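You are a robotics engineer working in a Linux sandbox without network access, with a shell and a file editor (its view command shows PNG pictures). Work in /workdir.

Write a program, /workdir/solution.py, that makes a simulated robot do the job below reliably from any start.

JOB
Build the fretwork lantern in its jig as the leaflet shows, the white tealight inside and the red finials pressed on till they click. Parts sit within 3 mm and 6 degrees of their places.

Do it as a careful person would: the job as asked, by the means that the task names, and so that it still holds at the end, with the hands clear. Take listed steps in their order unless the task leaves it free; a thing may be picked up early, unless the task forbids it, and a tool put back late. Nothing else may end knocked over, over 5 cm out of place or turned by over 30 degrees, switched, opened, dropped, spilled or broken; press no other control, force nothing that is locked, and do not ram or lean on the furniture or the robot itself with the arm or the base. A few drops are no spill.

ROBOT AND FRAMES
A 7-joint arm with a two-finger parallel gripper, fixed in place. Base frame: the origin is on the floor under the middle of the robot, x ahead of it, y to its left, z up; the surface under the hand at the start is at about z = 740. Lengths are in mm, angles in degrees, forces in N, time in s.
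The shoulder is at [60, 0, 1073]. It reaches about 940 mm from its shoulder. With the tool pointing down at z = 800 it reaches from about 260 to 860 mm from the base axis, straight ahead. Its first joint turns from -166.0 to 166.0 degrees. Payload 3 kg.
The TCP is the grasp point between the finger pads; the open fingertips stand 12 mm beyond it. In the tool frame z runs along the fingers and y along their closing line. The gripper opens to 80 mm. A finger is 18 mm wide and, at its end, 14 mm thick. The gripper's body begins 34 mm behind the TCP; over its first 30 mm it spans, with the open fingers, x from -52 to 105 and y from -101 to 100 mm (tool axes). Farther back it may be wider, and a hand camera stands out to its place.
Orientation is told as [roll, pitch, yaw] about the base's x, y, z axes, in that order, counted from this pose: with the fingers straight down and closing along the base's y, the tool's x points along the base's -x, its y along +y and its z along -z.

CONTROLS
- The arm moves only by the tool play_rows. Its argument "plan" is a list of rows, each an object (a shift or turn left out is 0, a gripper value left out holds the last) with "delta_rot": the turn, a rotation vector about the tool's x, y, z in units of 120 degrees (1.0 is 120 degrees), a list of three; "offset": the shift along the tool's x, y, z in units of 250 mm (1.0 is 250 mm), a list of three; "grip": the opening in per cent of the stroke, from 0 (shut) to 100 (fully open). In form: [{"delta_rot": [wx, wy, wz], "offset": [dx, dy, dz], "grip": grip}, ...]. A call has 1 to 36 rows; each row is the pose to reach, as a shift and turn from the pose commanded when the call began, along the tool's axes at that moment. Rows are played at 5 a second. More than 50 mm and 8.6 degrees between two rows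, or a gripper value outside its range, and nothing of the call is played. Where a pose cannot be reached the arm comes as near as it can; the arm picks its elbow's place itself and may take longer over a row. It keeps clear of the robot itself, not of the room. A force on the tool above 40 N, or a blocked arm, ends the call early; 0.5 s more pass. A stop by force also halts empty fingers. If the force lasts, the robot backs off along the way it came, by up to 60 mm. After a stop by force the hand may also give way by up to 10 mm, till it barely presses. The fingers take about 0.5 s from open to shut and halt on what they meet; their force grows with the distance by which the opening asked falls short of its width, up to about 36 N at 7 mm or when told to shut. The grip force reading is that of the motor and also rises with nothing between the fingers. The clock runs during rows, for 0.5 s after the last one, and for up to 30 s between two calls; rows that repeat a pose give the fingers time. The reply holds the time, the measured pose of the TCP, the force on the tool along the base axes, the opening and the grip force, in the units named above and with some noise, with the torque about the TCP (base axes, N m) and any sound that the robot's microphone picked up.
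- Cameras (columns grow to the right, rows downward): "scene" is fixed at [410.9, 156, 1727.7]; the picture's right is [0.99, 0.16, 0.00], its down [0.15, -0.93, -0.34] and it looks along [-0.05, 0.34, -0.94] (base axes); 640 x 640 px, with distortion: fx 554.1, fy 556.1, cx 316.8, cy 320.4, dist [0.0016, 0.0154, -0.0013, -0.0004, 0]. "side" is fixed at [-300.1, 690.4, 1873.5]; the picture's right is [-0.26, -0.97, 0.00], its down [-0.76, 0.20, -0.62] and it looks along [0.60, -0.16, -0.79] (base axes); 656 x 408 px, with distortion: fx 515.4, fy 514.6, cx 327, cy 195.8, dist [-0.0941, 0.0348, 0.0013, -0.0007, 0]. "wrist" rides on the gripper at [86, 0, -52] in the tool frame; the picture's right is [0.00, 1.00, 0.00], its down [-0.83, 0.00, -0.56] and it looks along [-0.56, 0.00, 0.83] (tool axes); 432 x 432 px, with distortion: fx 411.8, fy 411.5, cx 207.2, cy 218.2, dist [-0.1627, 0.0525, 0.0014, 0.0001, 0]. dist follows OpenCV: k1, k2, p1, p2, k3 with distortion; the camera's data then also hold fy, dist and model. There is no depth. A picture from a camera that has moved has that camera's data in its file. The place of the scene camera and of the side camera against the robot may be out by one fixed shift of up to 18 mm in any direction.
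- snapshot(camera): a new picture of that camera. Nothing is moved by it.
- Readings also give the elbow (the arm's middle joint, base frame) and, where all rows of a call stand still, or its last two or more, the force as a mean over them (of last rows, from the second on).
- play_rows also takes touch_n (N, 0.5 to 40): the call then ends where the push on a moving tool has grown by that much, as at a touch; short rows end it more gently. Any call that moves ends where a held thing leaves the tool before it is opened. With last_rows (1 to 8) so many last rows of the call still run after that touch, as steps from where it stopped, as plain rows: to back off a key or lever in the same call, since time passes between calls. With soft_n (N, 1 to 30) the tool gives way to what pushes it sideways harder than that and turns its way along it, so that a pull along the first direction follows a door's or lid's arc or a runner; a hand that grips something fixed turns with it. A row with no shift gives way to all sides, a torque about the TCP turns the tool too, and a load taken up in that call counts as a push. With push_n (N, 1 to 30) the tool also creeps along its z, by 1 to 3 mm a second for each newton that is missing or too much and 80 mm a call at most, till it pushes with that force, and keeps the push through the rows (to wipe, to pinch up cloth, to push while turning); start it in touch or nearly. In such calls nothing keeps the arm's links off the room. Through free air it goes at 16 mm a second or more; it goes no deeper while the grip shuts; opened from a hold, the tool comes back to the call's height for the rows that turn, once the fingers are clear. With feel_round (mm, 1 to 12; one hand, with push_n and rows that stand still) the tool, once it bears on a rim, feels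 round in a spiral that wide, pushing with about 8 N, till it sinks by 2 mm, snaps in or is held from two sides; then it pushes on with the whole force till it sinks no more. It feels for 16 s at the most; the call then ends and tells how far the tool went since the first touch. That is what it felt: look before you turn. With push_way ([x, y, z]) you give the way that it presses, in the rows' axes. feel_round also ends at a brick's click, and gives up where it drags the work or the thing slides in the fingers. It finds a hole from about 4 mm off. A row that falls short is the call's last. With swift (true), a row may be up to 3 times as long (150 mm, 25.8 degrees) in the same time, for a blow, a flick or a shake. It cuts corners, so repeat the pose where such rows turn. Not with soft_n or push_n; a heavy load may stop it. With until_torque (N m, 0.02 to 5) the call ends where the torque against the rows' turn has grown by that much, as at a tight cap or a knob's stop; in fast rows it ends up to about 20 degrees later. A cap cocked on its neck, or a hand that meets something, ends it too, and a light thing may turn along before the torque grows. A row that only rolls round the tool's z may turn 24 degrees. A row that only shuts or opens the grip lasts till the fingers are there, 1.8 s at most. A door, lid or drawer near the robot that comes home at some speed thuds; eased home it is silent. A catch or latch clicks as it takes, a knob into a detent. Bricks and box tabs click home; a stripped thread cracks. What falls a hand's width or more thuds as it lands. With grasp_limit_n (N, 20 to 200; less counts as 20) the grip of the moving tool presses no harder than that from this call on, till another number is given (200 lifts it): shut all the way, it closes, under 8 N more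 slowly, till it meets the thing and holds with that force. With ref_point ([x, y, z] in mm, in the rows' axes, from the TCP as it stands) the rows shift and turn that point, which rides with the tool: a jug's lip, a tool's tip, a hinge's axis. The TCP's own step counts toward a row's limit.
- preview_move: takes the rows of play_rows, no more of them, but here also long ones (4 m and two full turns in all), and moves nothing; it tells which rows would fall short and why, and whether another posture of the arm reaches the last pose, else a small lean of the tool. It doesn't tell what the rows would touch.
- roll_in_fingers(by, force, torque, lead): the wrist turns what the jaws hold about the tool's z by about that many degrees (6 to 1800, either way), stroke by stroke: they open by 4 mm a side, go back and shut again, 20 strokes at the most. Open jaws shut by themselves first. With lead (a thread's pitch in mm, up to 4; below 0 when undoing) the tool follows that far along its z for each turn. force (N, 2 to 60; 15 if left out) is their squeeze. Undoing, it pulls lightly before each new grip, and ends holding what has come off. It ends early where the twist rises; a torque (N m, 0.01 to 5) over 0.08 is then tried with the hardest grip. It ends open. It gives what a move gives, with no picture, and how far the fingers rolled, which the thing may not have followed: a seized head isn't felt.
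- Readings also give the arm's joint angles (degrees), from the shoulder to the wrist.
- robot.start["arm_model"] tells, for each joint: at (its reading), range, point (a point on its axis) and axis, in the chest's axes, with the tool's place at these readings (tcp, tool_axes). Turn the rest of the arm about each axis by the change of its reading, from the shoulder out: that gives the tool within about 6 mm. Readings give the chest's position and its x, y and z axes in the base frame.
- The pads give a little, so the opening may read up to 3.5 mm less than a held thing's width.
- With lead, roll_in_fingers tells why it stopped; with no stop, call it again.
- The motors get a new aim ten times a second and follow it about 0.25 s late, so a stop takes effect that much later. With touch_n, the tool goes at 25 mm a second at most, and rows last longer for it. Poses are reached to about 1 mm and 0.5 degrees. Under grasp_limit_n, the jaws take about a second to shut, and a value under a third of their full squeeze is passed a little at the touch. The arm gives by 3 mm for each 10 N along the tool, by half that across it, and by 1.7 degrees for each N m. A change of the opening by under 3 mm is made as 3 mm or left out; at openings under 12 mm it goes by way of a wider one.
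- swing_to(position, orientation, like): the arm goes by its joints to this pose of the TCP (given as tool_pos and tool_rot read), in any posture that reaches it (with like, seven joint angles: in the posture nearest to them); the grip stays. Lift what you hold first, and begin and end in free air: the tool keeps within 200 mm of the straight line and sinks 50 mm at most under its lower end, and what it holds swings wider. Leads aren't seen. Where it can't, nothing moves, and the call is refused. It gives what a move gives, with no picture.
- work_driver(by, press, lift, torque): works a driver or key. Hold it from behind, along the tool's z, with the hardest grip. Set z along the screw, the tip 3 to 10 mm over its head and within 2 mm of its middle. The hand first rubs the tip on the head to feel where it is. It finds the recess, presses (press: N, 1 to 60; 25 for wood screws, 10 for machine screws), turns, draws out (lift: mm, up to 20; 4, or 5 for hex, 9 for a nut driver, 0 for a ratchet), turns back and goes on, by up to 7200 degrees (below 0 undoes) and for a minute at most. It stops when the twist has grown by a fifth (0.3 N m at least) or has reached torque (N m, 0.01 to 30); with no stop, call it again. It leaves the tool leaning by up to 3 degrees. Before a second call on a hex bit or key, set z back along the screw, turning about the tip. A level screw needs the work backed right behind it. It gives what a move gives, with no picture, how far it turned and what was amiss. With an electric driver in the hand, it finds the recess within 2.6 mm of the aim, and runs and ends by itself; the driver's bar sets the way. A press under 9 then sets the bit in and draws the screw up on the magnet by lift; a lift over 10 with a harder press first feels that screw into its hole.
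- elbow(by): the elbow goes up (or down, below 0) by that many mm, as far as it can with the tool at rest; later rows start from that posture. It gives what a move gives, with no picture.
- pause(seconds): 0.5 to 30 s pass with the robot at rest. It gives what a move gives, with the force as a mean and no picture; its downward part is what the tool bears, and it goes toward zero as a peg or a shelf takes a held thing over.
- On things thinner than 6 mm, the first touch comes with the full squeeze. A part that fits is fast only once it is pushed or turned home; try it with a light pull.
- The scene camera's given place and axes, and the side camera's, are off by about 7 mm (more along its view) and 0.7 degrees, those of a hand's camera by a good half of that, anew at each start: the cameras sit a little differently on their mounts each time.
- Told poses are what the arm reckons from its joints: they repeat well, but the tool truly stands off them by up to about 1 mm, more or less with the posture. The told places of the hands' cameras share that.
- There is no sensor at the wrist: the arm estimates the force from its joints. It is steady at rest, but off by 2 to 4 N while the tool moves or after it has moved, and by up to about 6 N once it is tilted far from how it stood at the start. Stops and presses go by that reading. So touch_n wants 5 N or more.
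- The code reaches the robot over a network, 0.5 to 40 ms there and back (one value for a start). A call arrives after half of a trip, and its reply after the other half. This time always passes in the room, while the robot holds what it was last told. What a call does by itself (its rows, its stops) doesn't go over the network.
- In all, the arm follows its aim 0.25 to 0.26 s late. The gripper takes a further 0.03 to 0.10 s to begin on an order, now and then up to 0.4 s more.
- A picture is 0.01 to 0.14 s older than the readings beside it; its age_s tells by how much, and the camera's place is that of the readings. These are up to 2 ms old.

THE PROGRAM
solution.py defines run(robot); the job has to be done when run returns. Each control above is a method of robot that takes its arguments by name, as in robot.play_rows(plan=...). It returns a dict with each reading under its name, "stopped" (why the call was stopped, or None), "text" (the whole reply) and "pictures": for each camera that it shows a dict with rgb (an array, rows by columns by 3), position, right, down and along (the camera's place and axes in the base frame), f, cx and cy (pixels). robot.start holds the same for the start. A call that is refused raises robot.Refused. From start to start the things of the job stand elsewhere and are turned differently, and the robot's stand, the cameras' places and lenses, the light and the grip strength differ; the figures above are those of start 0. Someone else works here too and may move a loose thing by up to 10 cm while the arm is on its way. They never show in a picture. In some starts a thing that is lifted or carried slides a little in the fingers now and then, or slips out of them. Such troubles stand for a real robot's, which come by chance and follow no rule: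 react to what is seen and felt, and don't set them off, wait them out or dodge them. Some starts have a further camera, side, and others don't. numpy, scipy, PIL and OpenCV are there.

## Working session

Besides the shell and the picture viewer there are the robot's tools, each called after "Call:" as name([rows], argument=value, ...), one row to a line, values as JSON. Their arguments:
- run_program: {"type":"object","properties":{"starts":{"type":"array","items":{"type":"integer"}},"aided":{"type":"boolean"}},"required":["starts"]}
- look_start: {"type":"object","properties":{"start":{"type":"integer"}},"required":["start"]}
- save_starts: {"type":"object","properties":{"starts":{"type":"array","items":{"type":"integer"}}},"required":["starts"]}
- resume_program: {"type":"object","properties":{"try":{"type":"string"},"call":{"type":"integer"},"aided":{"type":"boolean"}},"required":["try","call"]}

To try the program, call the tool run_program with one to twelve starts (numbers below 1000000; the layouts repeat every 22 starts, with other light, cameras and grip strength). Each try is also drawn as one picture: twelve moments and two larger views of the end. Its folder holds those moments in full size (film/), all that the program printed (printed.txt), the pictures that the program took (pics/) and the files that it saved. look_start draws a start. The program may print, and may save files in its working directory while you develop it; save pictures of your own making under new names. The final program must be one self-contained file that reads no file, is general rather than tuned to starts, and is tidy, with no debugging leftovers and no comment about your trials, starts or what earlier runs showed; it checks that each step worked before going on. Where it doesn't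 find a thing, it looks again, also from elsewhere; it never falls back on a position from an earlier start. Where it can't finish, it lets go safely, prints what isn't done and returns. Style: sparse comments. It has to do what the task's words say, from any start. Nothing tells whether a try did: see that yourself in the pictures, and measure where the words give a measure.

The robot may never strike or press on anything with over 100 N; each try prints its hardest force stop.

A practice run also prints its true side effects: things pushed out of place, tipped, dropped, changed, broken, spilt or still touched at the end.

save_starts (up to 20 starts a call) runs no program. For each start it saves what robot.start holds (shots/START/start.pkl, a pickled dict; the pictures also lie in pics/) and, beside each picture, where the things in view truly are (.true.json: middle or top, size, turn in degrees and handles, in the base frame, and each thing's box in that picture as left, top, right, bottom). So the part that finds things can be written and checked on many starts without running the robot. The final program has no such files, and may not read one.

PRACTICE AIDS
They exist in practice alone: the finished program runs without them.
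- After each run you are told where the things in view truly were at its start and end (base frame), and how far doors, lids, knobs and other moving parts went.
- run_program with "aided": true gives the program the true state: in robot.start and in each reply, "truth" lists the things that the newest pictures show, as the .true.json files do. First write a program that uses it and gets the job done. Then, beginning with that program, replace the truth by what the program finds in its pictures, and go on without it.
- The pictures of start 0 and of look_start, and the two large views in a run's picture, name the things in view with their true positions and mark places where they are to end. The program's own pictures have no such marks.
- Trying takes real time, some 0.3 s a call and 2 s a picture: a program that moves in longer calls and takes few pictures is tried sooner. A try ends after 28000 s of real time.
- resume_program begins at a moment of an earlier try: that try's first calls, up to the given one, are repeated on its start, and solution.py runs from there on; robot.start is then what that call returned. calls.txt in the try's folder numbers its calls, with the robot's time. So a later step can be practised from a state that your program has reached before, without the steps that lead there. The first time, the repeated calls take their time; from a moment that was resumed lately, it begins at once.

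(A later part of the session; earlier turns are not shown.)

```bash
cd /workdir && sed -n 620,1120p solution.py
```

```text
def table_top(height=TABLE):
    return Box([-1500, -1500, -100], [1500, 1500, height])


def stacked(boxes):
    return np.array([b.pose.p for b in boxes]), np.array([b.pose.R for b in boxes]), np.array([b.half for b in boxes])


def carried(boxes, p, R):
    """The boxes at each of the poses: middles, axes and half sizes, by pose and box."""
    middle, axes, half = stacked(boxes)
    return p[:, None] + middle @ R.transpose(0, 2, 1), R[:, None] @ axes, np.tile(half, (len(p), 1, 1))


def fingers(p, R, width):
    sides = (carried(FINGER, p + side[:, :, 1] * np.reshape(width, (-1, 1)) / 2, side) for side in (R, R @ Rz(180)))
    return [np.concatenate(pair, 1) for pair in zip(*sides)]


def links(chain, q):
    _, _, axes, points = chain.forward(q)
    return carried(FOREARM, points[:, 5], np.stack([axes[:, 4], axes[:, 5], np.cross(axes[:, 4], axes[:, 5])], -1))


def clearance(moving, fixed):
    """By pose, the least gap between the moving boxes and the fixed ones; negative where they overlap."""
    (p, R, half), (fixed_p, fixed_R, fixed_half) = moving, stacked(fixed)
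    if len(p) > BATCH:
        return np.concatenate([clearance([a[i:i + BATCH] for a in moving], fixed) for i in range(0, len(p), BATCH)])
    extent, fixed_extent = (np.abs(R) * half[..., None, :]).sum(-1), (np.abs(fixed_R) * fixed_half[:, None]).sum(-1)
    rough = (np.abs(p[:, :, None] - fixed_p) - extent[:, :, None] - fixed_extent).max(-1)
    n, k, m = np.nonzero(rough < FAR_ENOUGH)
    a, b = R[n, k].transpose(0, 2, 1), fixed_R[m].transpose(0, 2, 1)
    ways = np.concatenate([a, b, unit(np.cross(a[:, :, None], b[:, None]).reshape(-1, 9, 3) + 1e-7)], 1)
    gaps = (np.abs(ways @ (p[n, k] - fixed_p[m])[..., None]) - np.abs(ways @ R[n, k]) @ half[n, k, :, None]
            - np.abs(ways @ fixed_R[m]) @ fixed_half[m, :, None])
    least = np.full(len(p), FAR_ENOUGH)
    np.minimum.at(least, n, gaps.max((1, 2), initial=-1e3))
    return least


def distances(points, boxes):
    """For each point, how far it is from the nearest of the boxes."""
    middle, axes, half = stacked(boxes)
    beyond = np.abs(np.einsum("nmi,mij->nmj", points[:, None] - middle, axes)) - half
    return np.linalg.norm(beyond.clip(0), axis=2).min(1)


def as_arrays(poses):
    return np.array([a.p for a in poses]), np.array([a.R for a in poses])


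# ---------------------------------------------------------------- the things on the table

class Part:
    """A part's pose, how far it may be from there, whether it lies any old way, and whether it is built in."""

    def __init__(self, shape, pose, slack, astray=False):
        self.shape, self.pose, self.slack, self.astray, self.built = shape, pose, slack, astray, False

    @property
    def middle(self):
        return self.pose(self.shape.middle)

    def same_as(self, other):
        return (self.shape is other.shape and np.linalg.norm(self.middle - other.middle) < 3
                and self.pose.R[:, 2] @ other.pose.R[:, 2] > np.cos(np.radians(4)))

    def near(self, other):
        return np.linalg.norm(self.middle - other.middle) < 130

    def boxes(self):
        return [box.placed(self.pose, self.slack) for box in self.shape.boxes]


def resting(shape, spot, spread=0):
    """Poses in which the shape may rest at a spot of the table."""
    if shape is FINIAL:
        return [spot @ Pose(R=Rz(yaw)) @ LYING for yaw in range(0, 360, 15)] + [spot]
    return [spot @ Pose(R=Rz(yaw)) for yaw in (range(-spread, spread + 1, 2) if shape is ROOF else [0])]


def alike(shape, pose):
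    """The poses, turned about the shape's own axis, that look like this one."""
    return [pose @ Pose(R=Rz(yaw)) for yaw in range(0, 360, {POST: 90, ROOF: 90, PANEL: 180}.get(shape, 5))]


def right_way_up(views, pose):
    """A panel's pose, or that pose end over end: whichever has the windows where the views are darker."""
    def lightness(pose):
        return sum(np.log(view.sample(view.project(pose(PANEL.dabs["dark"]))) + 4)[:, 1].sum() for view in views if view.hand)
    return min((pose, pose @ Pose(PANEL.top, turn(180 * Y))), key=lightness)


def sunk(points):
    """How deep points in the site's frame lie in the table, the jig or a rack."""
    inside = [(box.half - np.abs(points - box.pose.p)).min(-1) for box in JIG + RACKS]
    return np.max(inside + [-points[..., 2]], axis=0).clip(0, 10)


def support(views, shape, site, p, R):
    """For each pose, how well the views' evidence bears out the shape's colours."""
    if len(p) > BATCH:
        return np.concatenate([support(views, shape, site, p[i:i + BATCH], R[i:i + BATCH]) for i in range(0, len(p), BATCH)])
    total = STEADY.get(shape, 0) * (R[:, 2, 2] - 1)
    slotted = (np.abs(R[:, 2, 2]) > 0.95) & (shape in (POST, PANEL))
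    for colour, dabs in shape.dabs.items():
        points = p[:, None] + dabs @ R.transpose(0, 2, 1)
        total -= 0.15 * len(views) * sunk(site.inv()(points)).sum(1) * ~slotted
        for view in views:
            uv = view.project(points)
            total += np.where(view.sees(uv) & view.unblocked(points, uv), view.nearest(uv, view.evidence[colour]), -0.1).sum(1)
    return total


def hunches(views, shape, site, rng):
    """Random poses that put a point of the shape on the ray of a pixel of its colour that nothing known accounts for."""
    p, R, count = [np.zeros((0, 3))], [np.zeros((0, 3, 3))], 32000 // len(views)
    for view in views:
        for colour, dabs in shape.dabs.items():
            pixels = np.argwhere(view.evidence[colour] > 0.8)[:, ::-1]
            pixels = pixels[np.linalg.norm(view.on_level(pixels, site.p[2]) - site.p, axis=1) < 520] if len(pixels) else pixels
            if len(pixels):
                tumble = 0.12 if shape in STEADY else 1
                R.append(Rotation.from_quat(rng.normal(size=(count, 4)) * (tumble, tumble, 1, 1)).as_matrix())
                points = view.on_level(rng.choice(pixels, count), site.p[2] + 200 * rng.random(count) ** 2)
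                p.append(points - (R[-1] @ rng.choice(dabs, count)[..., None])[..., 0])
    return np.vstack(p), np.vstack(R)


def track_down(views, shape, site, guesses):
    """The pose, of any kind, in which the views show a part that the bench does not know; first the share of its edges that agree."""
    rng = np.random.default_rng(len(views))
    p, R = hunches(views, shape, site, rng)
    score = support(views, shape, site, p, R)
    for scale in np.geomspace(1, 0.05, 24):
        keep = np.argsort(-score)[:int(300 * scale)]
        p, R, score = p[keep], R[keep], score[keep]
        for _ in range(12 if len(p) else 0):
            flip = 90 * np.eye(3)[rng.integers(3, size=len(p))] * rng.choice([0, 0, 0, 0, 0, 1, -1, 2], (len(p), 1))
            size = scale * rng.random((len(p), 1))
            new_R = R @ turn(flip) @ turn(20 * size * rng.normal(size=p.shape))
            new_p = p + (R - new_R) @ shape.middle + 14 * size * rng.normal(size=p.shape)
            new_score = support(views, shape, site, new_p, new_R)
            up = new_score > score
            p[up], R[up], score[up] = new_p[up], new_R[up], new_score[up]
    close = [view for view in views if view.hand]
    starts = [Pose(p[i], R[i] @ Rz(roll)) for i in np.argsort(-score)[:3] if score[i] > 0 for roll in ((0, 30, 60) if shape is POST else [0])]
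    if starts and shape is FINIAL:
        starts = resting(FINIAL, Pose(starts[0](shape.middle) - 10 * Z))[::3]
    fits = [refine(close, shape, pose, Pose(pose(shape.middle)), (5, 5, 5, 6, 6, 6), (6, 4, 2.5, 1.5)) for pose in starts + guesses]
    return best(fits + [(0, None)])


def patches(view, mask, level):
    """Oblongs round the mask's patches, taken to lie at that level: middle and turn, and the two sides."""
    for contour in cv2.findContours(mask.astype(np.uint8), cv2.RETR_EXTERNAL, cv2.CHAIN_APPROX_NONE)[0]:
        middle, sides, yaw = cv2.minAreaRect(view.on_level(contour[:, 0], level)[:, :2].astype(np.float32))
        yield Pose([*middle, level], Rz(yaw)), np.array(sides)


class Bench:
    """Where the jig, the parts and the things to keep clear of are."""

    def __init__(self, site, eye, leaflet):
        self.site, self.base, self.eye, self.leaflet = site, site, eye, leaflet
        self.parts, self.others = [], []

    @classmethod
    def seen_in(cls, view):
        """From a picture of the scene camera; None if it does not show the jig, the racks and the leaflet."""
        site, match = find_site(view, view.on_level(view.centre, TABLE)[0], 300, range(0, 360, 4))
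        share, site = refine([view], SITE, site, site, (15, 15, 15, 0.7, 0.7, 3), (8, 5, 3, 2, 1.5))
        eye, site = site.inv() @ view.pose, Pose(site.p, Rz(site.yaw)).at_height(TABLE)
        view.pose = site @ eye
        middle = site @ Pose([200, 0, 0])
        agreed, leaflet = locate(view, LEAFLET, [middle.turned(middle, yaw) for yaw in range(-12, 13, 2)], middle, 200, ON_TABLE)
        return cls(site, eye, site.inv() @ leaflet) if match > 0.6 and min(share, agreed) > 0.4 else None

    @property
    def table(self):
        return self.site.p[2]

    def stock(self):
        self.parts = [Part(shape, self.site @ place, 1.0)
                      for shape, places in ((POST, POST_PLACES), (PANEL, PANEL_PLACES)) for place in places]

    def waiting(self, shape):
        return [part for part in self.parts if part.shape is shape and not part.built]

    def count(self, shape):
        return sum(part.shape is shape and part.built for part in self.parts)

    def fixtures(self):
        return [box.placed(self.site) for box in JIG + RACKS] + [box.placed(self.site @ self.leaflet, 4) for box in LEAFLET_STAND]

    def obstacles(self, without=None):
        return self.fixtures() + self.others + [box for part in self.parts if part is not without for box in part.boxes()]

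    def weigh(self, view, shape):
        """Notes in the view, for each colour of the shape, where it is news (1), accounted for (0) or absent (-1)."""
        view.block(self.obstacles() + [table_top(self.table)])
        masks = colours(view)
        for colour in shape.dabs:
            boxes = self.others + [LEAFLET_STAND[0].placed(self.site @ self.leaflet, 6)] + [JIG[2].placed(self.site)] * (colour == "dark")
            known = np.zeros_like(view.hidden)
            for part in self.parts:
                dabs = part.shape.dabs.get(colour, ())
                boxes += [Box(dabs.min(0) - 4, dabs.max(0) + 4, part.pose)] if len(dabs) else []
            for box in boxes:
                view.cover(box.corners(), known)
            seen = np.clip(2.5 * cv2.GaussianBlur(masks[colour].astype(np.float32), (0, 0), 1.5) - 0.3, 0, 1)
            view.evidence[colour] = seen * (known == 0) + seen - 1
        return view

    def missing(self):
        return [shape for shape, count in KIT.items() for _ in range(count - sum(part.shape is shape for part in self.parts))]

    def survey(self, view, tidy=True):
        """Finds the loose parts afresh in a picture from the scene camera; on a tidy bench, also the things that lie about."""
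        view.pose = self.site @ self.eye
        known = [part for part in self.parts if part.shape in LOOSE and not (part.built or part.astray)]
        self.parts = [part for part in self.parts if part not in known]
        masks = self.search(view, known)
        for part in known:
            hidden = not view.sees(view.project(part.boxes()[0].corners())).all()
            if hidden and part not in self.parts and part.shape in self.missing():
                self.parts.append(part)
        if tidy:
            rest = cv2.morphologyEx((masks["wood"] & (view.hidden == 0)).astype(np.uint8), cv2.MORPH_OPEN, np.ones((5, 5)))
            self.others = [Box([*-sides / 2 - 2, -20], [*sides / 2 + 2, 5], spot) for spot, sides in patches(view, rest, self.table + 20)]
        view.hidden[:] = 0

    def search(self, view, known=()):
        """Adds the loose parts that the picture shows, and hides in it all that is accounted for."""
        view.cover((self.site @ self.leaflet)(LEAFLET_STAND[0].corners()))
        for box in [box.placed(self.site) for box in JIG + RACKS] + [box for part in self.parts for box in part.boxes()]:
            view.cover(box.corners(), grow=1)
        masks = colours(view)
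        for shape, colour, height, least, most in ((TEALIGHT, "white", 17, 20, 50), (ROOF, "wood", 10, 105, 155), (FINIAL, "red", 10, 6, 34)):
            spots = [spot.at_height(self.table) for spot, sides in patches(view, masks[colour], self.table + height)
                     if least < sides.min() and sides.max() < most and spot.gap(self.site)[0] < 600]
            for spot in sorted(spots, key=lambda spot: spot.gap(self.site)[0]):
                share, pose = locate(view, shape, resting(shape, spot, 4), spot, 5, ON_TABLE)
                part = Part(shape, pose, 3.0)
                if share > 0.5 and shape in self.missing():
                    same = [old for old in known if old.shape is shape and np.linalg.norm(old.middle - part.middle) < 6]
                    self.parts.append(same[0] if same else part)
                    self.others = [box for box in self.others if np.linalg.norm(box.pose.p - part.middle) > 30]
                    view.cover(pose(np.vstack(shape.pieces)), grow=3)
        return masks


# ---------------------------------------------------------------- finding the way

class Mover:
    """Takes the hand from place to place, clear of what the bench knows."""

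    def __init__(self, robot):
        self.arm, self.bench = Arm(robot), None
        self.held, self.hold = None, None
        scene = View(robot.start["pictures"]["scene"])
        self.bearing = heading(scene.on_level(scene.centre, TABLE)[0])

    def judge(self, poses, width, obstacles):
        """Postures for the poses, and what each costs: more in a tight spot, infinite where it can't be taken."""
        (p, R), table = as_arrays(poses), table_top(self.bench.table)
        tips = clearance(fingers(p, R, width), obstacles + [table_top(self.bench.table - 6)])
        body = clearance(carried(BODY, p, R), obstacles + [table])
        q, cost = np.zeros((len(p), 7)), np.full(len(p), np.inf)
        free = np.flatnonzero((tips > 0.8) & (body > 2.5))
        if len(free):
            q[free], spare = self.arm.chain.inverse([poses[i] for i in free])
            wrist = clearance(links(self.arm.chain, q[free]), obstacles + [table])
            tight = sum(weight * np.clip(want - got, 0, None) for weight, want, got in (
                (0.4, 25, spare), (1.5, 5, tips[free]), (0.7, 14, body[free]), (0.3, 30, wrist)))
            cost[free] = np.where((spare > 4) & (wrist > 5), tight + 0.05 * np.abs(q[free, 2]), np.inf)
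        return q, cost

    def way_is_clear(self, path, obstacles):
        p, R = self.arm.chain.forward(path)[:2]
        boxes = BODY + ([box.placed(self.hold) for box in self.held.shape.boxes] if self.held else [])
        return all(clearance(moving, obstacles).min() > 20
                   for moving in (carried(boxes, p, R), fingers(p, R, self.arm.width), links(self.arm.chain, path)))

    def route(self, goal, like):
        """The lowest clear way by the joints: the poses over both ends, and the postures from one to the other."""
        arm = self.arm
        obstacles = [table_top()] + (self.bench.obstacles(self.held) if self.bench else [])
        ends, postures = [arm.pose, goal], np.array([arm.q, like])
        for level in min(arm.pose.p[2], goal.p[2]) + np.arange(0, 330, 20):
            raised = [pose.at_height(max(level, pose.p[2])) for pose in ends]
            q, spare = arm.chain.inverse(raised, postures)
            for i in np.flatnonzero(spare > -0.5):
                ends[i], postures[i] = raised[i], q[i]
            # Where the hand can rise no further, the shoulder lifts the whole arm.
            tops = postures.copy()
            tops[:, 1] -= [np.degrees(max(level - end.p[2], 0) / np.hypot(*end.p[:2])) for end in ends]
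            if self.way_is_clear(np.linspace(*tops, 60), obstacles):
                return ends, [postures[0], *np.linspace(*tops, 2 + int(np.abs(tops[1] - tops[0])[:6].max() // 70)), postures[1]]

    def travel(self, goal, like=None, detour=True):
        """Straight up, across and straight down."""
        arm = self.arm
        like = arm.chain.inverse([goal])[0][0] if like is None else like
        route = self.route(goal, like)
        if not route:
            if not detour:
                raise Mishap("there is no clear way")
            self.travel(Pose(Rz(self.bearing) @ vec(480, 0, TABLE + 300), tool(self.bearing)), detour=False)
            return self.travel(goal, like, detour=False)
        (first, last), postures = route
        clear = first.p[2] <= arm.pose.p[2] or arm.move(first)
        for before, q in zip(postures, postures[1:]):
            clear = clear and (np.allclose(q, before) or arm.swing(q))
        if not (clear and arm.move(last, goal)):
            raise Mishap(arm.stopped)

    def go_to_best(self, poses, costs, width):
        q, cost = self.judge(poses, width, self.bench.obstacles(self.held))
        cost = cost + costs + 0.01 * np.abs(q - self.arm.q).sum(1)
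        if np.isfinite(cost.min()):
            self.travel(poses[cost.argmin()], q[cost.argmin()])
        return np.isfinite(cost.min())

    def view_of(self, point, distance, pitches=(34, 20, 0, -20), yaws=range(0, 360, 30)):
        """Looks at the point, if it can be done, at the first of the pitches that comes easily."""
        camera = (MOUNT @ Pose([0, 0, distance])).inv()
        poses = [Pose(point, tool(self.bench.site.yaw + yaw, pitch) @ MOUNT.R) @ camera for pitch in pitches for yaw in yaws]
        if self.go_to_best(poses, 3.0 * np.repeat(range(len(pitches)), len(yaws)), self.arm.width):
            return self.arm.look()

    def stand_aside(self, side=1):
        bearing = self.bearing + 52 * side
        if not self.bench:
            self.arm.move(self.arm.pose.at_height(max(self.arm.pose.p[2], TABLE + 320)))
        self.travel(Pose(Rz(bearing) @ vec(530, 0, TABLE + 320), tool(bearing)))

    def calibrate(self):
        """Finds the jig, the camera's mount and the joints' zero errors from views of the jig and the fingers."""
        arm, bench, views = self.arm, self.bench, []
        for yaw, pitch, distance, opening in ((0, 20, 340, 60), (0, -10, 240, 50), (-90, 0, 240, 10), (-60, 40, 220, 40),
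                                              (30, 35, 220, 20), (90, 0, 240, 30), (120, 40, 220, 60), (180, 10, 250, 14),
                                              (170, 45, 220, 45)):
            arm.grip(opening)
            view = self.view_of(bench.site([0, 0, 15]), distance, [pitch], [yaw - 20, yaw, yaw + 20])
            if view:
                view.hidden[:] = 0
                share, view.site = locate(view, BASE_IN_JIG, [bench.site], bench.site, 14 if views else 45, (30, 30, 8, 0.5, 0.5, 3))
                if share > 0.4:
                    views.append(view)
                    bench.site = Pose(view.site.p, Rz(view.site.yaw)).at_height(TABLE)
        if len(views) < 5:
            raise Trouble("the hand's camera does not find the jig")
        arm.mount, arm.joint_error, bench.site, bench.base = adjust(views, bench.site)
        arm.read(arm.reply)
        arm.aim = arm.pose


def pad_edges(width):
    """The edges of the dark pads in the tool's frame."""
    return sum(line([9, s * (width / 2 + 9.45), -2], [9, s * (width / 2 + 9.4), 8.5], s * Y, LIGHTER, 1.0)
               + line([9, s * (width / 2 + 3), 9.5], [9, s * (width / 2 + 7.5), 9.5], Z, LIGHTER, 1.0) for s in (1, -1))


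def adjust(views, site):
    """The mount, joint errors, jig and base that explain all views best."""
    spread = np.r_[[5] * 3, [0.5] * 3, [0.15] * 6, 20, 20, 3, 3, 1, 1, 1]

    def model(x):
        jig = site.nudged([*x[12:15], 0, 0, x[15]])
        return MOUNT.nudged(x[:6]), np.r_[0, x[6:12]], jig, jig.nudged([*x[16:18], 0, 0, 0, x[18]])

    def frames(x):
        mount, error, jig, base = model(x)
        hands = [Arm.corrected(view.told, view.joints, error) for view in views]
        return [(hand @ mount, (jig, base, hand)) for hand in hands]

    def misses(x):
        return np.concatenate([((view.project(places[k](at), camera) - found) * n).sum(1)
                               for view, (camera, places), marks in zip(views, frames(x), traced) for k, at, found, n in marks])

    x = np.zeros(len(spread))
    for stage, reach in enumerate((2.5, 6, 3, 1.5)):
        traced = []
        for view, (camera, places) in zip(views, frames(x)):
            if stage:
                view.pose = camera
            traced.append([])
            for k, edges in enumerate((SCREWS, BASE_MARKS, pad_edges(view.width))[:3 if stage else 2]):
                found, n, ok, _ = trace(view, edges.placed(places[k] if stage else view.site), reach if k == 2 else min(reach, 2.5))
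                traced[-1].append((k, edges.at[ok], found[ok], n[ok]))
        x = least_squares(lambda x: np.r_[soften(misses(x), 4 if stage == 0 else reach / 4), 1.5 * x / spread], x, method="lm").x
    return model(x)


# ---------------------------------------------------------------- grasps

class Grasp:
    """A pose of the tool, the opening to come with, the width to expect, and a cost.

    With the tool aside of the part, one finger sweeps the part in. It is let go by the drop above its place.
    """

    def __init__(self, centred, width, play, cost, aside=0, drop=0):
        self.centred, self.pose, self.drop = centred, centred + aside * centred.R[:, 1], drop
        self.width, self.opening, self.cost = width, width + 2 * (play + abs(aside)), cost
        self.up = unit(Z - centred.R[2, 1] * centred.R[:, 1])


def over(point, yaw, pitch, floor, roll=0, reach=0):
    """The tool straight over the point, its fingers, which reach so far to each side, just touching the floor's height."""
    R = tool(yaw, pitch, roll)
    return Pose([point[0], point[1], floor + np.abs(R[2]) @ (9, reach, 12)], R)


def grasps(part):
    pose, middle = part.pose, part.middle
    if part.shape is TEALIGHT:
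        return [Grasp(over(middle, yaw, pitch, pose.p[2] + 6.5), 38, 6, 0.3 * abs(pitch), drop=2)
                for yaw in range(0, 360, 10) for pitch in (0, 15, 28, 38, 47, -15, -26)]
    if part.shape is POST and pose.R[2, 2] < 0.9:
        return [Grasp(over(pose([0, 0, 85]), heading(pose.R[:, 2]), pitch, middle[2] - 8.5), 20, 5, 45 - pitch) for pitch in (45, 40)]
    if part.shape is POST:
        return [Grasp(over(pose.p, pose.yaw + yaw, 0, pose.p[2] + POST_HEIGHT - 18), 20, 5, 0) for yaw in (0, 90, 180, 270)]
    if part.shape is PANEL and pose.R[2, 2] < 0.9:
        return [Grasp(over(pose([0, 0, 90]), heading(pose.R[:, 2]), 45, middle[2] + 20), 4, 7, 0)]
    if part.shape is PANEL:
        return [Grasp(over(pose([x, 0, 0]), pose.yaw + yaw, pitch, pose.p[2] + 78), 4, 7, 0.2 * abs(x) + 0.5 * abs(pitch), drop=0.4 * abs(pitch))
                for yaw in (0, 180) for x in (0, 12, -12, 24, -24) for pitch in (0, 8, -8, 16, 24, 32)]
    if part.shape is ROOF:
        return [Grasp(over(middle, pose.yaw + yaw, pitch, pose.p[2] + ROOF_THICK + 2.5), 46.5, 5,
                      0.5 * abs(pitch) + 0.2 * abs(wrap(yaw - 45, 90))) for yaw in range(0, 360, 15) for pitch in (0, 15, -15, 28)]
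    if pose.R[2, 2] > 0.9:
        return [Grasp(over(pose.p, yaw, pitch, pose.p[2] + 1.3), 19.5, 4, 0.1 * abs(pitch + 25), drop=2)
                for yaw in range(0, 360, 20) for pitch in (-25, 0, 20)]
    return [Grasp(over(pose([0, 0, 11]), heading(pose.R[:, 2]), pitch, middle[2] - 8.5), 19.5, 5, 0.2 * abs(pitch - 40), drop=6)
            for pitch in (40, 45, 32, 25)]


@functools.cache
def lying_grasps():
    """Grasps of a finial that lies along x, from the point 10 mm along it and the lowest level for the fingertips."""
    found = []
    for yaw, pitch in itertools.product(range(0, 360, 5), (0, 12, 24, 34, 44, -12, -22)):
        skew = abs(wrap(yaw, 180))
        width, centre = np.interp(skew, (0, 30, 45, 90), (19.5, 24, 25.5, 25)), np.interp(skew, (0, 90), (-1, 2.5))
        cost = np.interp(skew, (0, 15, 45, 75, 90), (0, 4, 25, 16, 8)) + 0.15 * abs(pitch)
        ways = [(0, 0, 0, 3), (0, 3.7, 0, 3), (7, 0, 0, 3), (-7, 0, 0, 3), (0, 1, 12, 3), (0, 1, -12, 3), (0, 1, 20, 3), (0, 1, -20, 3)]
        for roll, rise, aside, play in ways + [(0, 0, 0, 1.5), (0, 3.7, 0, 1.5), (7, 2, 0, 1.5), (-7, 2, 0, 1.5)] * (skew <= 20):
            pose = over(centre * X, yaw, pitch, rise, roll, width / 2 + 17)
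            found.append((pose, width, play, cost + abs(roll) + rise + 0.7 * abs(aside) + 6 * (3 - play), aside))
    return found


def loose_grasps(part):
    """Any way to take a finial that is good enough to lay it down elsewhere."""
    if part.pose.R[2, 2] > 0.9:
        return grasps(part)
    frame = Pose(part.pose(10 * Z), Rz(heading(part.pose.R[:, 2]))).at_height(part.middle[2] - 8.5)
    return [Grasp(frame @ pose, *rest) for pose, *rest in lying_grasps()]


def any_grasps(part, table):
    """Ways to take a part however it lies."""
    round_about = [Rz(yaw) @ X for yaw in range(0, 180, 15)]
    points, ways_across, width, most_lean = {
        TEALIGHT: ([8.5 * Z, 14.5 * Z], round_about, 38, 180),
        POST: (np.outer((94, 85, 60, 35, 10), Z), (X, Y), 20, 180),
        PANEL: (mirrored((8, 90), (30, 90), (32, 70), (32, 50), (32, 30), (30, 10), (8, 10)), [Y], 4, 180),
        ROOF: ([25 * Z], round_about, 46.5, 12),
        FINIAL: ([10 * Z], round_about, 19.5, 180)}[part.shape]
    found = []
    for across in np.vstack([ways_across, np.negative(ways_across)]) @ part.pose.R.T:
        roll, down = np.degrees(np.arcsin(min(abs(across[2]), 1))), unit(across[2] * across - Z + 1e-9)
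        for pitch in np.arange(-45, 46, 11.25) if roll < 60 else ():
            R = np.c_[np.cross(across, down), across, down] @ turn(pitch * Y)
            if -R[:, 2] @ part.pose.R[:, 2] >= np.cos(np.radians(most_lean)) - 1e-6:
                found += [Grasp(Pose(point - rise * down, R), width, play, 0.1 * (abs(pitch) + roll + i) + 0.6 * rise + 6 - play)
                          for i, point in enumerate(part.pose(points)) for rise in (0, 3.5, 7) for play in (6, 3)]
    if not found:
        return []
    p, R = as_arrays([grasp.pose for grasp in found])
    free = np.minimum(clearance(carried(BODY, p, R), part.boxes()) - 2, clearance(fingers(p, R, [g.opening for g in found]), [table_top(table)]))
    return [grasp for grasp, gap in zip(found, free) if gap > 0.8]


def telltales(shape, eye):
    """The edges by which a tealight or a finial shows how it sits in the fingers."""
    if shape is TEALIGHT:
        return circle([0, 0, 17], 19.1, DARKER, 96) + circle([0, 0, 17], 18.5, LIGHTER, 48)
    outline, rim = silhouette(shape.pieces, eye, shape.change, 1.0), circle([0, 0, 0], 9.5, ANY, 48)
    return outline + rim[rim.facing(eye) > 0.2] + circle([0, 0, 0], 4, (1, 0, 0)) if eye[2] < 0 else outline


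def slip(view, shape, hold):
    """How far a held part has slid along the fingers, and whether it has tipped between them."""
    slides = np.arange(-15, 50) / 3
    shifts = (slides[:, None, None] * Z + np.outer((-0.4, 0, 0.4), Y)).reshape(-1, 3) @ view.hand.R.T
    scores = []
```

```bash
cd /workdir && sed -n 1120,1420p solution.py
```

```text
    scores = []
    for tilt in (0, -20, -14, 14, 20) if shape is FINIAL else (0,):
        pose = view.hand @ Pose(R=turn(tilt * Y)) @ hold
        edges = telltales(shape, pose.inv()(view.pose.p)).placed(pose)
        scores.append(len(edges) * response(view, edges, shifts, 1.2).reshape(-1, 3).max(1))
    upright = scores[0]
    slid = upright.max() > 1.2 * upright[np.abs(slides) < 1.2].max()
    return slides[upright.argmax()] * slid, np.max(scores) > 1.25 * upright.max()


# ---------------------------------------------------------------- taking and placing

HOVER, EMPTY = 35.0, 1.0


class Handler(Mover):
    """Takes parts up, puts them into their places, and makes sure of each."""

    def __init__(self, robot):
        super().__init__(robot)
        self.busy, self.grasp, self.gripped, self.source = None, None, None, None
        self.tried = []

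    def spot(self, part, view):
        """Takes the part's pose afresh from a close view."""
        shape, spot = part.shape, Pose(part.middle).at_height(self.bench.table)
        kinds, reach, spread, least = [[part.pose]], 12, ON_TABLE, 0.55
        if part.astray:
            view.block(self.bench.obstacles(part))
            reach, spread, least = 2, (1, 1, 1, 0.5, 0.5, 0.5), 0.25
        elif shape is FINIAL:
            kinds = [resting(FINIAL, spot), [spot @ Pose(R=Rz(yaw)) @ ON_SHOULDER for yaw in range(0, 360, 15)]]
        elif shape is TEALIGHT:
            spread = (*ON_TABLE[:5], 0.01)
        elif shape is ROOF or part.pose.R[2, 2] < 0.9:
            kinds = [[part.pose.turned(spot, yaw) for yaw in (-3, 0, 3)]]
        else:
            reach, spread, least = 3, (*ON_TABLE[:5], 3), 0.3
        share, pose = best(locate(view, shape, guesses, Pose(part.middle), reach, spread) for guesses in kinds)
        if share < least:
            raise Mishap(f"the {shape.name} is not where it was")
        part.pose, part.slack = pose, 0.5

    def staleness(self, poses):
        """A cost for each time that about the same pose has been tried."""
        p, R = as_arrays(poses)
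        return sum(15 * ((np.linalg.norm(p - old.p, axis=1) < 10) & ((R * old.R).sum((1, 2)) > 2.9)) for old in self.tried)

    def rank(self, options, obstacles, count=10):
        """The easiest few of the grasps that can be made, each with its cost and posture."""
        options, ranked = sorted(options, key=lambda grasp: grasp.cost), []
        for i in range(0, len(options), 200):
            batch = options[i:i + 200]
            if len(ranked) == count and ranked[-1][0] < batch[0].cost + 5:
                break
            poses = [grasp.pose for grasp in batch]
            q, cost = self.judge(poses, [grasp.opening for grasp in batch], obstacles)
            cost += [grasp.cost for grasp in batch] + 0.01 * np.abs(q - self.arm.q).sum(1) + self.staleness(poses)
            cost[clearance(fingers(*as_arrays(poses), [grasp.width for grasp in batch]), obstacles) < 0.5] = np.inf
            ranked = sorted(ranked + [item for item in zip(cost, batch, q) if np.isfinite(item[0])], key=lambda item: item[0])[:count]
        return ranked

    def choose(self, part, options, goals):
        """The easiest grasp that also serves for one of the goals. Gives it with its posture, the goal, and that posture."""
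        obstacles, moves = self.bench.obstacles(part), [goal @ part.pose.inv() for goal in goals]
        options = [grasp for grasp in options if any(move.R[2] @ grasp.pose.R[:, 2] < -0.35 for move in moves)]
        for count in (10, 150):
            pairs = [(*item, move) for item in self.rank(options, obstacles, count) for move in moves]
            if not pairs:
                return None
            cost, grasp, q, move = zip(*pairs)
            q_goal, total = self.judge([by @ way.centred + way.drop * Z for way, by in zip(grasp, move)], [way.width + 10 for way in grasp], obstacles)
            total += cost + 0.015 * np.abs(q_goal - q).sum(1)
            i = total.argmin()
            if np.isfinite(total[i]):
                return grasp[i], q[i], move[i] @ part.pose, q_goal[i]

    def pick(self, part, ways, goals):
        """Takes the part up. Gives the goal that suits the grasp and its posture, or None if there is no way."""
        arm, looked = self.arm, False
        for _ in range(5):
            plan = self.choose(part, ways(part), goals)
            if not plan:
                return None
            grasp, q, goal, q_goal = plan
            above, self.busy = grasp.pose + grasp.up * (140 if part.shape is ROOF else 65), part
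            if looked and np.all(np.less(arm.pose.gap(above), (20, 20))):
                break
            self.travel(above, q)
            arm.grip(max(grasp.opening, 44) if part.shape is FINIAL else grasp.opening)
            self.spot(part, arm.look())
            looked = True
        else:
            raise Mishap(f"the {part.shape.name} does not stay put")
        arm.move(above, grip=grasp.opening, rest=1)
        self.tried.append(grasp.pose)
        if not arm.move(grasp.pose, step=5, touch_n=7):
            raise Mishap(f"the fingers met something beside the {part.shape.name}")
        arm.settle(grasp.pose)
        self.hold = grasp.centred.inv() @ part.pose + grasp.pose.inv()(arm.pose.p) * vec(-1, 0, -1)
        for limit in {TEALIGHT: [GENTLE], POST: [GENTLE, FIRM]}.get(part.shape, [FIRM]):
            width = arm.grip(0, limit)
        if arm.stopped or not -(7 if part.shape is FINIAL else 3.5) < width - grasp.width < 3:
            raise Mishap(f"the {part.shape.name} is not between the fingers")
        self.tried.pop()
        self.held, self.grasp, self.gripped, self.source = part, grasp, width, arm.q
        arm.move(grasp.pose + 40 * Z, step=15)
        self.feel_hold()
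        return goal, q_goal

    def feel_hold(self):
        if self.arm.width < 0.5 * self.gripped:
            raise Mishap(f"the {self.held.shape.name} slipped in the fingers")

    def check_hold(self):
        """Makes sure that the part is still held, and allows for a slide where a picture can show it."""
        shape = self.held.shape
        self.feel_hold()
        if shape in (TEALIGHT, FINIAL):
            view = self.arm.look()
            view.hidden[:] = 0
            slide, tipped = slip(view, shape, self.hold)
            if tipped:
                raise Mishap(f"the {shape.name} sits askew in the fingers")
            self.hold += slide * Z

    def lower(self, goal, depth, tip):
        """Feels the held part down into the tool's goal, which it enters by the depth. Gives how far short it stops."""
        arm, entry = self.arm, goal + (depth + 3) * Z
        if arm.move(entry, step=5, touch_n=7):
            arm.settle(entry, tip)
            steps = ((max(depth - 7, 4), 2), (4, 5), (-1.5, 2))
            all(arm.move(goal + height * Z, step=step, touch_n=7) for height, step in (steps if depth > 13 else steps[2:]))
        return arm.pose.p[2] - goal.p[2]

    def insert(self, goal, depth, foot):
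        """Puts the held part into its place, trying round it if need be. Gives how far short of it the tool stops."""
        arm, depth, early = self.arm, depth - self.grasp.drop, 0
        fingers_way, ahead = arm.pose.R[:, 2], unit(np.cross(arm.pose.R[:, 1], Z))
        for yaw, aside in ((0, 0), (0, 0), (0, 1.8), (180, 1.8), (90, 1.8), (270, 1.8)):
            self.check_hold()
            aim = goal @ self.hold.inv() + self.grasp.drop * Z + aside * Rz(yaw) @ ahead
            aim += early * (fingers_way / fingers_way[2] - Z)
            arm.move(aim.at_height(arm.aim.p[2]))
            short = self.lower(aim, depth, self.hold([0, 0, foot]))
            self.feel_hold()
            if short < min(depth - 3.3, 16):
                return short
            if self.held.shape not in (TEALIGHT, FINIAL):
                # A touch above where the place begins tells how far the part has slid.
                early = max(early, short - depth)
            arm.move(aim + (max(depth, short) + 15) * Z, step=15)
        raise Mishap(f"the {self.held.shape.name} does not go in")

    def release(self, play=5):
        arm, self.held = self.arm, None
        if arm.width > EMPTY:
            arm.grip(min(arm.width + 2 * play, 80))
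        arm.move(arm.pose + 65 * Z, step=20)

    def set_down(self, place, like, height):
        """Takes the held part over the place, feels it down from that height, and lets go."""
        part, aim = self.held, place @ self.hold.inv()
        aim += max(0.3, 1.2 - clearance(fingers(*as_arrays([aim]), self.arm.width + 6), [table_top(self.bench.table)])[0]) * Z
        self.travel(aim + height * Z, like)
        self.arm.settle(aim + height * Z)
        all(self.arm.move(aim + above * Z, step=step, touch_n=7) for above, step in ((8, 4), (0, 1.5)))
        if self.arm.width < EMPTY:
            raise Mishap(f"the {part.shape.name} slipped out of the fingers")
        self.release(3)
        part.pose, part.slack, part.built = place, 1.0 if part.shape in (POST, PANEL) else 3.0, False

    def let_go(self):
        """Frees the hand; what it still holds goes back where it came from."""
        if self.held:
            self.arm.move(self.arm.aim, rest=6)
        if self.held and self.arm.width > EMPTY:
            self.set_down(self.held.pose, self.source, 65)
        else:
            self.release()

    def press(self, part, forces):
        """Presses the part home with the shut fingertips. Gives how far it then stands proud."""
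        arm, seated = self.arm, part.pose(part.shape.top) + 12 * Z
        arm.grip(0)
        if not self.go_to_best([Pose(seated + 18 * Z, tool(self.bench.site.yaw + yaw)) for yaw in range(0, 360, 45)], 0, 0):
            raise Trouble(f"the {part.shape.name} cannot be pressed")
        above = arm.aim
        for force in forces:
            arm.move(above + -36 * Z, step=1, touch_n=force)
            proud, clicked = arm.pose.p[2] - seated[2], arm.reply.get("heard")
            arm.move(above)
            if proud < (2.5 if clicked or part.shape is not FINIAL else 1):
                break
        arm.move(above + 47 * Z)
        return proud

    def in_place(self, part):
        """Whether the hand's camera sees the part where it belongs."""
        shape = PEG if part.shape is POST else part.shape
        share, pose = locate(self.arm.look(), shape, [part.pose], Pose(part.pose(shape.middle)), 1, (1, 1, 3, 0.01, 0.01, 0.01))
        return share > 0.35 and np.linalg.norm((pose.p - part.pose.p)[:2]) < 3

    def put_in(self, part, ways, goals, depth):
        """Takes the part to one of the goals, which it enters by the depth. Gives how far short it stopped; None if there is no way."""
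        plan = self.pick(part, ways, goals)
        if not plan:
            return None
        goal, q = plan
        self.travel(goal @ self.hold.inv() + (depth + HOVER) * Z, q)
        short = self.insert(goal, depth, -depth if part.shape is POST else 0)
        if self.grasp.drop:
            self.arm.move(self.arm.pose + 1.8 * Z)
        self.release()
        part.pose, part.built = goal, False
        return short

    def build_in(self, part, goals, depth):
        """Puts the part in, presses it home and checks it. False if there is no way to take it."""
        short = self.put_in(part, grasps, goals, depth)
        if short is None:
            return False
        if part.shape is FINIAL or short > 2.5:
            short = self.press(part, (19, 26, 33) if part.shape is FINIAL else (8, 14))
        part.built, part.astray = abs(short) <= 2.5, abs(short) > 2.5
        if part.astray or not self.in_place(part):
            raise Mishap(f"the {part.shape.name} does not sit in its place")
        self.busy = None
        return True


# ---------------------------------------------------------------- putting things right

def pushes(part, table, left):
    """Ways to push a part along, about so far left of its middle: the tool behind it, the direction, and a cost."""
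    points, flattest = part.pose(np.vstack(part.shape.pieces)), min(part.pose.R.T, key=lambda axis: abs(axis[2]))
    for bearing in heading(flattest) + np.arange(0, 360, 30 if part.shape in (TEALIGHT, FINIAL) else 90):
        way = Rz(bearing) @ X
        along = (points - part.middle) @ way
        floor = max(points[along < along.min() + 20, 2].min(), table) + 1.2
        for off, yaw, pitch in itertools.product((0, 8, -8) + (16, -16) * (part.shape is POST), range(0, 360, 30), (0, 20, 28, 35, -20)):
            behind = part.middle + (along.min() - 21) * way + (left + off) * np.cross(Z, way)
            if not pitch or yaw % 180 == 90 or part.shape is not PANEL:
                yield over(behind, bearing + yaw, pitch, floor), way, 0.3 * abs(pitch) + 15 * (yaw % 90 > 0) + abs(off)


def arc(wall, yaw, length, angles):
    """The tool's poses in which the edge of a fingertip turns a panel up about its foot at the wall."""
    return [wall @ Pose([14 + length * np.cos(a) + 2.5 * np.sin(a), 0, 12 + length * np.sin(a) + 1.2 * np.cos(a)], tool(yaw))
            for a in np.radians(angles)]


class Mender(Handler):
    """Finds parts that have got away, and brings them to where they can be taken the right way."""

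    def survey(self, side=1, tidy=True):
        self.stand_aside(side)
        view = self.arm.overview()
        self.bench.survey(view, tidy)
        return view

    def look_for(self, shape, near, overview, guesses=()):
        """Looks from all sides for a part that the bench does not know. Gives it, or None."""
        bench, pose = self.bench, None
        views, spot = [bench.weigh(overview, shape)], vec(*near[:2], bench.table + 40)
        for distance, yaws in ((390, (0, 120, 240)), (290, (45, 135, 225, 315)), (240, (0, 90, 180, 270))):
            for yaw in yaws:
                view = self.view_of(spot, distance, (5, 20, -10), (yaw, yaw - 25, yaw + 25))
                views += [bench.weigh(view, shape)] if view else []
            share, pose = track_down(views, shape, bench.site, [*guesses, *filter(None, [pose])])
            if share > 0.55 and len(views) > 4 and np.linalg.norm(pose(shape.middle) - spot) < 60:
                poses = alike(shape, right_way_up(views, pose) if shape is PANEL else pose)
                return Part(shape, min(poses, key=lambda pose: pose.R[2, 0]), 1.0, astray=True)
            if share > 0.25:
                spot = pose(shape.middle)

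    def find_again(self, part, near):
        bench, overview = self.bench, self.survey(tidy=False)
        bench.parts = [other for other in bench.parts if other is not part]
        found = part.shape in bench.missing() and self.look_for(part.shape, near, overview, [part.pose])
        if found:
            bench.parts.append(part if part.same_as(found) else found)

    def recover(self):
        """Frees the hand and finds afresh the part that it was busy with."""
        self.let_go()
        if self.busy:
            near = self.arm.pose.p
            self.arm.move(self.arm.pose.at_height(max(near[2], self.bench.table + 200)))
            self.find_again(self.busy, near)
            self.busy = None

    def read_grooves(self, post):
        """Turns the post's pose so that its grooves face +x and +y."""
        view = self.view_of(post.pose([0, 0, POST_HEIGHT]), 160, (34, 20))
        if not view:
            raise Mishap("a post's grooves cannot be seen")
        post.pose = locate(view, PEG, [post.pose], post.pose + POST_HEIGHT * Z, 4, (5, 5, 0.01, 0.01, 0.01, 0.01))[1]
        spots = [[(Rz(yaw) @ vec(x, y, POST_HEIGHT)) for x in (7, 8.5) for y in ys] for ys in ((-2, 0, 2), (6, 7, 8)) for yaw in (0, 90, 180, 270)]
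        rgb = np.log(view.sample(view.project(post.pose(spots))) + 4)
        odd = np.abs((rgb[:4] - np.median(rgb[4:], axis=(0, 1))) @ np.array([[3, -3, 0], [0.3, 0.3, 0]]).T).sum(2).mean(1)
```

```bash
cd /workdir && sed -n 1420,1703p solution.py
```

```text
        odd = np.abs((rgb[:4] - np.median(rgb[4:], axis=(0, 1))) @ np.array([[3, -3, 0], [0.3, 0.3, 0]]).T).sum(2).mean(1)
        post.pose = post.pose @ Pose(R=Rz(90 * (odd + np.roll(odd, -1)).argmax()))

    def ways_to_take(self, part):
        return any_grasps(part, self.bench.table) if part.astray else loose_grasps(part) if part.shape is FINIAL else grasps(part)

    def lay_aside(self, part):
        """Moves a part to a free spot where it can be taken the right way. False if there is no way."""
        bench, shape = self.bench, part.shape
        obstacles, rest = bench.obstacles(part) + [LANTERN.placed(bench.base)], Pose() if part.built else AT_REST[shape]
        poses = [bench.site @ Pose([x, y, 0], Rz(yaw)) @ rest
                 for x in (-140, -175, -210, -245) for y in range(-240, 241, 40) for yaw in range(0, 360, 45)]
        wanted = [box.placed(other.pose, 90) for other in bench.parts if other.astray and other is not part for box in other.shape.boxes]
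        room = clearance(carried(shape.boxes, *as_arrays(poses)), obstacles + wanted)
        laid = [Part(shape, pose, 0) for pose, gap in zip(poses, room) if gap > 28]
        if not laid:
            return False
        cost = self.judge([grasps(option)[0].pose for option in laid], 45, obstacles)[1]
        cost += 0.02 * np.array([np.linalg.norm(option.middle - part.middle) for option in laid])
        plan = self.pick(part, self.ways_to_take, [laid[i].pose for i in np.argsort(cost)[:16] if np.isfinite(cost[i])])
        if plan:
            self.set_down(*plan, 25)
            part.astray, self.busy = part.astray and shape not in LOOSE, None
        return bool(plan)

    def put_in_rack(self, part):
        """Stands a post or a panel in a free place of its rack. False if there is no way."""
        bench = self.bench
        places, depth = (POST_PLACES, TENON) if part.shape is POST else (PANEL_PLACES, SLOT_DEPTH)
        poses = [pose for place in places for pose in alike(part.shape, bench.site @ place)]
        room = clearance(carried(part.shape.boxes, *as_arrays(poses)), [box for other in bench.parts if other is not part for box in other.boxes()])
        if self.put_in(part, self.ways_to_take, [pose for pose, gap in zip(poses, room) if gap > 5], depth) is None:
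            return False
        if part.shape is POST:
            self.read_grooves(part)
        part.astray, self.busy = False, None
        return True

    def push(self, part, start, q, shift):
        """Comes down beside the part with shut fingers and pushes it. False if it met something on the way."""
        arm, self.busy = self.arm, part
        self.tried.append(start)
        arm.grip(0)
        self.travel(start + 65 * Z, q)
        if not arm.move(start, step=5, touch_n=7):
            raise Mishap(f"the fingers met something beside the {part.shape.name}")
        arm.settle(start)
        return arm.move(start + shift, step=3, touch_n=7)

    def shove(self, part, badness, left=0, blind=0):
        """Pushes a part to where its place is least bad; for the blind stretch it may meet things. False if no push helps."""
        obstacles, steps = self.bench.obstacles(part), np.arange(0, 181, 20)
        starts, ways, cost = zip(*pushes(part, self.bench.table, left))
        shifts = (np.array(ways)[:, None] * steps[:, None]).reshape(-1, 3)
        q, tight = self.judge([start + step * way for start, way in zip(starts, ways) for step in steps], 0, obstacles)
        q, tight = q.reshape(len(starts), -1, 7), tight.reshape(len(starts), -1)
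        moved = carried(part.shape.boxes, part.pose.p + shifts + 3 * Z, np.tile(part.pose.R, (len(shifts), 1, 1)))
        tight[(clearance(moved, obstacles).reshape(tight.shape) < -2) & (steps > blind)] = np.inf
        tight[:, 1:][np.abs(np.diff(q, axis=1)).max(2) > 30] = np.inf
        tight[clearance(carried(BODY, *as_arrays(starts)), part.boxes()) < 12] = np.inf
        gain = (badness(part.middle[None]) - badness(part.middle + shifts)).reshape(tight.shape)
        cost = np.maximum.accumulate(tight, 1) + np.vstack(np.add(cost, self.staleness(starts)))
        worth = np.where(gain > 8, gain - 0.05 * steps - 0.5 * cost, -np.inf)
        i, k = np.unravel_index(worth.argmax(), worth.shape)
        if np.isinf(worth[i, k]):
            return False
        self.push(part, starts[i], q[i, 0], (steps[k] + 8) * ways[i])
        self.arm.move(self.arm.pose + -5 * ways[i])
        self.recover()
        return True

    def make_room(self, part):
        """Pushes a part away from other things, within easy reach. False if no push helps."""
        obstacles = self.bench.obstacles(part)
        return self.shove(part, lambda points: (np.abs(np.hypot(*points.T[:2]) - 560) - 130).clip(0) - distances(points, obstacles).clip(0, 120))

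    def jog(self, part):
        """Gives a part that is stuck a short push, whichever way the hand can get at it."""
        return self.shove(part, lambda points: np.abs(np.linalg.norm(points - part.middle, axis=1) - 20), blind=20)

    def side_to_raise(self, part, wall):
        """The hand's turn and posture in which it can raise a panel at that wall, or None."""
        for yaw in (90, 270):
            q, cost = self.judge(arc(wall, yaw, 170, [0]) + arc(wall, yaw, 85, range(0, 91, 10)), 0, self.bench.obstacles(part))
            if np.isfinite(cost).all() and np.abs(np.diff(q[:, 6])).max() < 90:
                return yaw, q[0]

    def raise_panel(self, part):
        """Works a panel that lies flat toward the end of a rack, and there turns it up on edge. False if there is no way."""
        site, zones, skew = self.bench.site, [], wrap(part.pose.yaw - self.bench.site.yaw, 90)
        for wall, half in RACK_ENDS:
            ahead, aside, height = (site @ wall).inv()(part.middle)
            here = site @ wall @ Pose([0, aside, 0])
            side = 0 < ahead < 122 and abs(aside) < half - 6 and height < 6 and abs(skew) < 22 and self.side_to_raise(part, here)
            if side:
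                return self.turn_up(part, here, *side, square=abs(skew) < 12)
            if self.side_to_raise(part, site @ wall):
                zones.append(Box([70, 20 - half, 0], [105, half - 20, 200], site @ wall))

        def off_zone(points):
            return distances(points, zones) + 2 * distances(points, [LANE.placed(site)])

        def unturned(points):
            return 2 * np.abs(np.linalg.norm(points - part.middle, axis=1) - 1.3 * abs(skew)) + 0.3 * off_zone(points)

        return bool(zones) and (abs(skew) >= 22 and self.shove(part, unturned, 27 * np.sign(skew)) or self.shove(part, off_zone))

    def turn_up(self, part, wall, yaw, q, square):
        """Pushes a flat panel against the wall; if it lay square to that, goes on to stand it up there."""
        arm = self.arm
        start, end = (arc(wall, yaw, length, [0])[0] for length in (wall.inv()(part.pose(PANEL.pieces[0]))[:, 0].max() + 8, 80))
        self.push(part, start, q, end.p - start.p)
        length = wall.inv()(arm.pose.p)[0] - 14
        if square and length < 103:
            arm.move(*arc(wall, yaw, length - 1.3, np.arange(2.5, 91, 2.5)), rest=2)
            arm.move(arm.aim + 6 * Z, step=1)
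        else:
            arm.move(arm.pose + 5 * wall.R[:, 0])
        self.recover()
        return True

    def put_right(self, part):
        """Brings a part nearer to a pose from which it can be built in. False if there is no way."""
        if self.lay_aside(part) if part.shape in LOOSE else self.put_in_rack(part) or self.lay_aside(part) and self.put_in_rack(part):
            return True
        if part.shape is POST and any(not post.astray and post.near(part) for post in self.bench.waiting(POST)):
            # It may come free once its neighbours have left the rack.
            return False
        return self.raise_panel(part) if part.shape is PANEL else self.make_room(part)


# ---------------------------------------------------------------- the job

def turns(offset, yaws):
    return [Pose(offset, Rz(yaw)) for yaw in yaws]


# The parts in the leaflet's order, each with the poses on the base in which it may end, and how deep it enters.
PLAN = [(TEALIGHT, turns(RECESS * Z, range(0, 360, 30)), BASE_TOP - RECESS),
        *((POST, turns(Rz(yaw) @ vec(-SPAN, -SPAN, BASE_TOP), [yaw]), TENON) for yaw in (90, 0, 180, 270)),
        *((PANEL, turns(Rz(yaw) @ vec(SPAN, 0, BASE_TOP), (yaw + 90, yaw - 90)), POST_HEIGHT) for yaw in (-90, 0, 180, 90)),
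        (ROOF, turns((BASE_TOP + POST_HEIGHT) * Z, (0, 90, 180, 270)), PEG_TOP - POST_HEIGHT),
        *((FINIAL, turns([i * SPAN, j * SPAN, BASE_TOP + POST_HEIGHT + ROOF_THICK], range(0, 360, 15)), 12) for i, j in CORNERS)]


class Builder(Mender):
    """Works through the plan."""

    def __init__(self, robot):
        super().__init__(robot)
        self.hopeless = []

    @property
    def progress(self):
        return sum(part.built for part in self.bench.parts) if self.bench else 0

    def begin(self):
        for side in (1, -1):
            self.stand_aside(side)
            view = self.arm.overview()
            self.bench = Bench.seen_in(view)
            if self.bench:
                break
        else:
            raise Mishap("the jig is not to be seen")
        self.bench.stock()
        self.bench.survey(view)
        self.calibrate()
        self.bench.stock()
        for post in self.bench.waiting(POST):
            self.read_grooves(post)
        self.survey()

    def comb(self):
        """Looks over the table from close by as long as a loose part is missing."""
        for x, y in ((110, 0), (60, 220), (0, 440), (-220, 330), (-220, 110), (-220, -110), (-220, -330), (0, -440), (60, -220), (240, -330)):
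            view = set(LOOSE) & set(self.bench.missing()) and self.view_of(self.bench.site([x, y, 0]), 380)
            if view:
                self.bench.search(view)

    def find(self, shape):
        """The loose parts of that kind. If none is known, it looks again, and then from close by."""
        bench = self.bench
        for side in (1, -1):
            if not bench.waiting(shape):
                self.survey(side, tidy=False)
        if not bench.waiting(shape):
            self.comb()
        for y in (0, 250):
            if not bench.waiting(shape):
                bench.parts += filter(None, [self.look_for(shape, bench.site([0, y, 0]), self.survey(tidy=False))])
        if not bench.waiting(shape):
            raise Trouble(f"a {shape.name} is nowhere to be seen")
        return bench.waiting(shape)[::1 if shape in LOOSE else -1]

    def take_down(self, part):
        """Takes the lantern apart again until a part beside it can be moved. False if there is no point in that."""
        bench = self.bench
        if self.progress < 2 or bench.count(FINIAL) or part in self.hopeless or np.linalg.norm(part.middle - bench.base.p) > 250:
            return False
        for shape, places, _ in PLAN[1:self.progress][::-1]:
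            last = min(bench.parts, key=lambda other: np.linalg.norm(other.middle - bench.base(places[0](shape.middle))))
            if not (shape is not ROOF and self.put_in_rack(last) or shape is not POST and self.lay_aside(last)):
                break
            if self.put_right(part):
                return True
        self.hopeless.append(part)
        return True

    def dislodge(self, part):
        """The last means for a stray part that holds up the work."""
        return part.shape is POST and self.make_room(part) or self.take_down(part) or self.jog(part)

    def shut_in(self, effort):
        """The finials that could not be taken with that effort once the lantern stands."""
        later = self.bench.fixtures() + self.bench.others + [LANTERN.placed(self.bench.base)]
        return [part for part in self.bench.waiting(FINIAL) if not any(cost < effort for cost, *_ in self.rank(loose_grasps(part), later))]

    def free_finials(self):
        for part in self.shut_in(25):
            self.lay_aside(part)
        for _ in range(4):
            if not any(self.put_right(part) or self.take_down(part) for part in self.shut_in(np.inf)):
                break

    def build_next(self):
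        """Builds in the part that is due; first it sees to those gone astray, and makes room where none can be taken."""
        moved = []
        for _ in range(24):
            shape, places, depth = PLAN[self.progress]
            parts = self.find(shape)
            if shape is TEALIGHT and parts[0].same_as(Part(shape, self.bench.base @ places[0], 0)):
                parts[0].built, parts[0].astray = True, False
                return
            if any(self.put_right(part) for part in self.bench.parts if part.astray):
                continue
            if any(self.build_in(part, [self.bench.base @ place for place in places], depth) for part in parts if not part.astray):
                return
            near = [other for kind in LOOSE[::-1] for other in self.bench.waiting(kind) if other not in moved and any(map(other.near, parts))]
            moved.append(next(filter(self.lay_aside, near), None) or next(filter(self.make_room, near), None))
            if not moved[-1] and not any(self.dislodge(part) for part in parts if part.astray):
                self.find_again(parts[0], parts[0].middle)
                raise Mishap(f"no {shape.name} can be taken")
        raise Trouble(f"no {shape.name} can be brought to where it can be taken")

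    def advance(self):
        """Builds in one more part. Each stage begins with a look at the whole table."""
        if self.progress == len(PLAN):
            return
        if self.progress and not self.bench.count(FINIAL):
            if not self.bench.count(PLAN[self.progress][0]):
                self.survey(tidy=not self.bench.missing())
                self.comb()
            self.free_finials()
        self.build_next()

    def persist(self, step):
        """Does the step; after a mishap it frees the hand, looks afresh and takes it up again."""
        for attempt in range(12):
            try:
                if attempt:
                    self.recover()
                return step()
            except (Mishap, self.arm.robot.Refused) as mishap:
                last = mishap
        raise Trouble(last)

    def build(self):
        self.persist(self.begin)
        for _ in range(4 * len(PLAN)):
            self.persist(self.advance)
        if self.progress < len(PLAN):
            raise Trouble("the work does not get on")


def run(robot):
    builder = Builder(robot)
    try:
        builder.build()
    except Exception as trouble:
        print(f"Stopped: {trouble}. Not built in: {', '.join(shape.name for shape, *_ in PLAN[builder.progress:])}.")
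    for finish in (builder.let_go, builder.stand_aside):
            finish()
```

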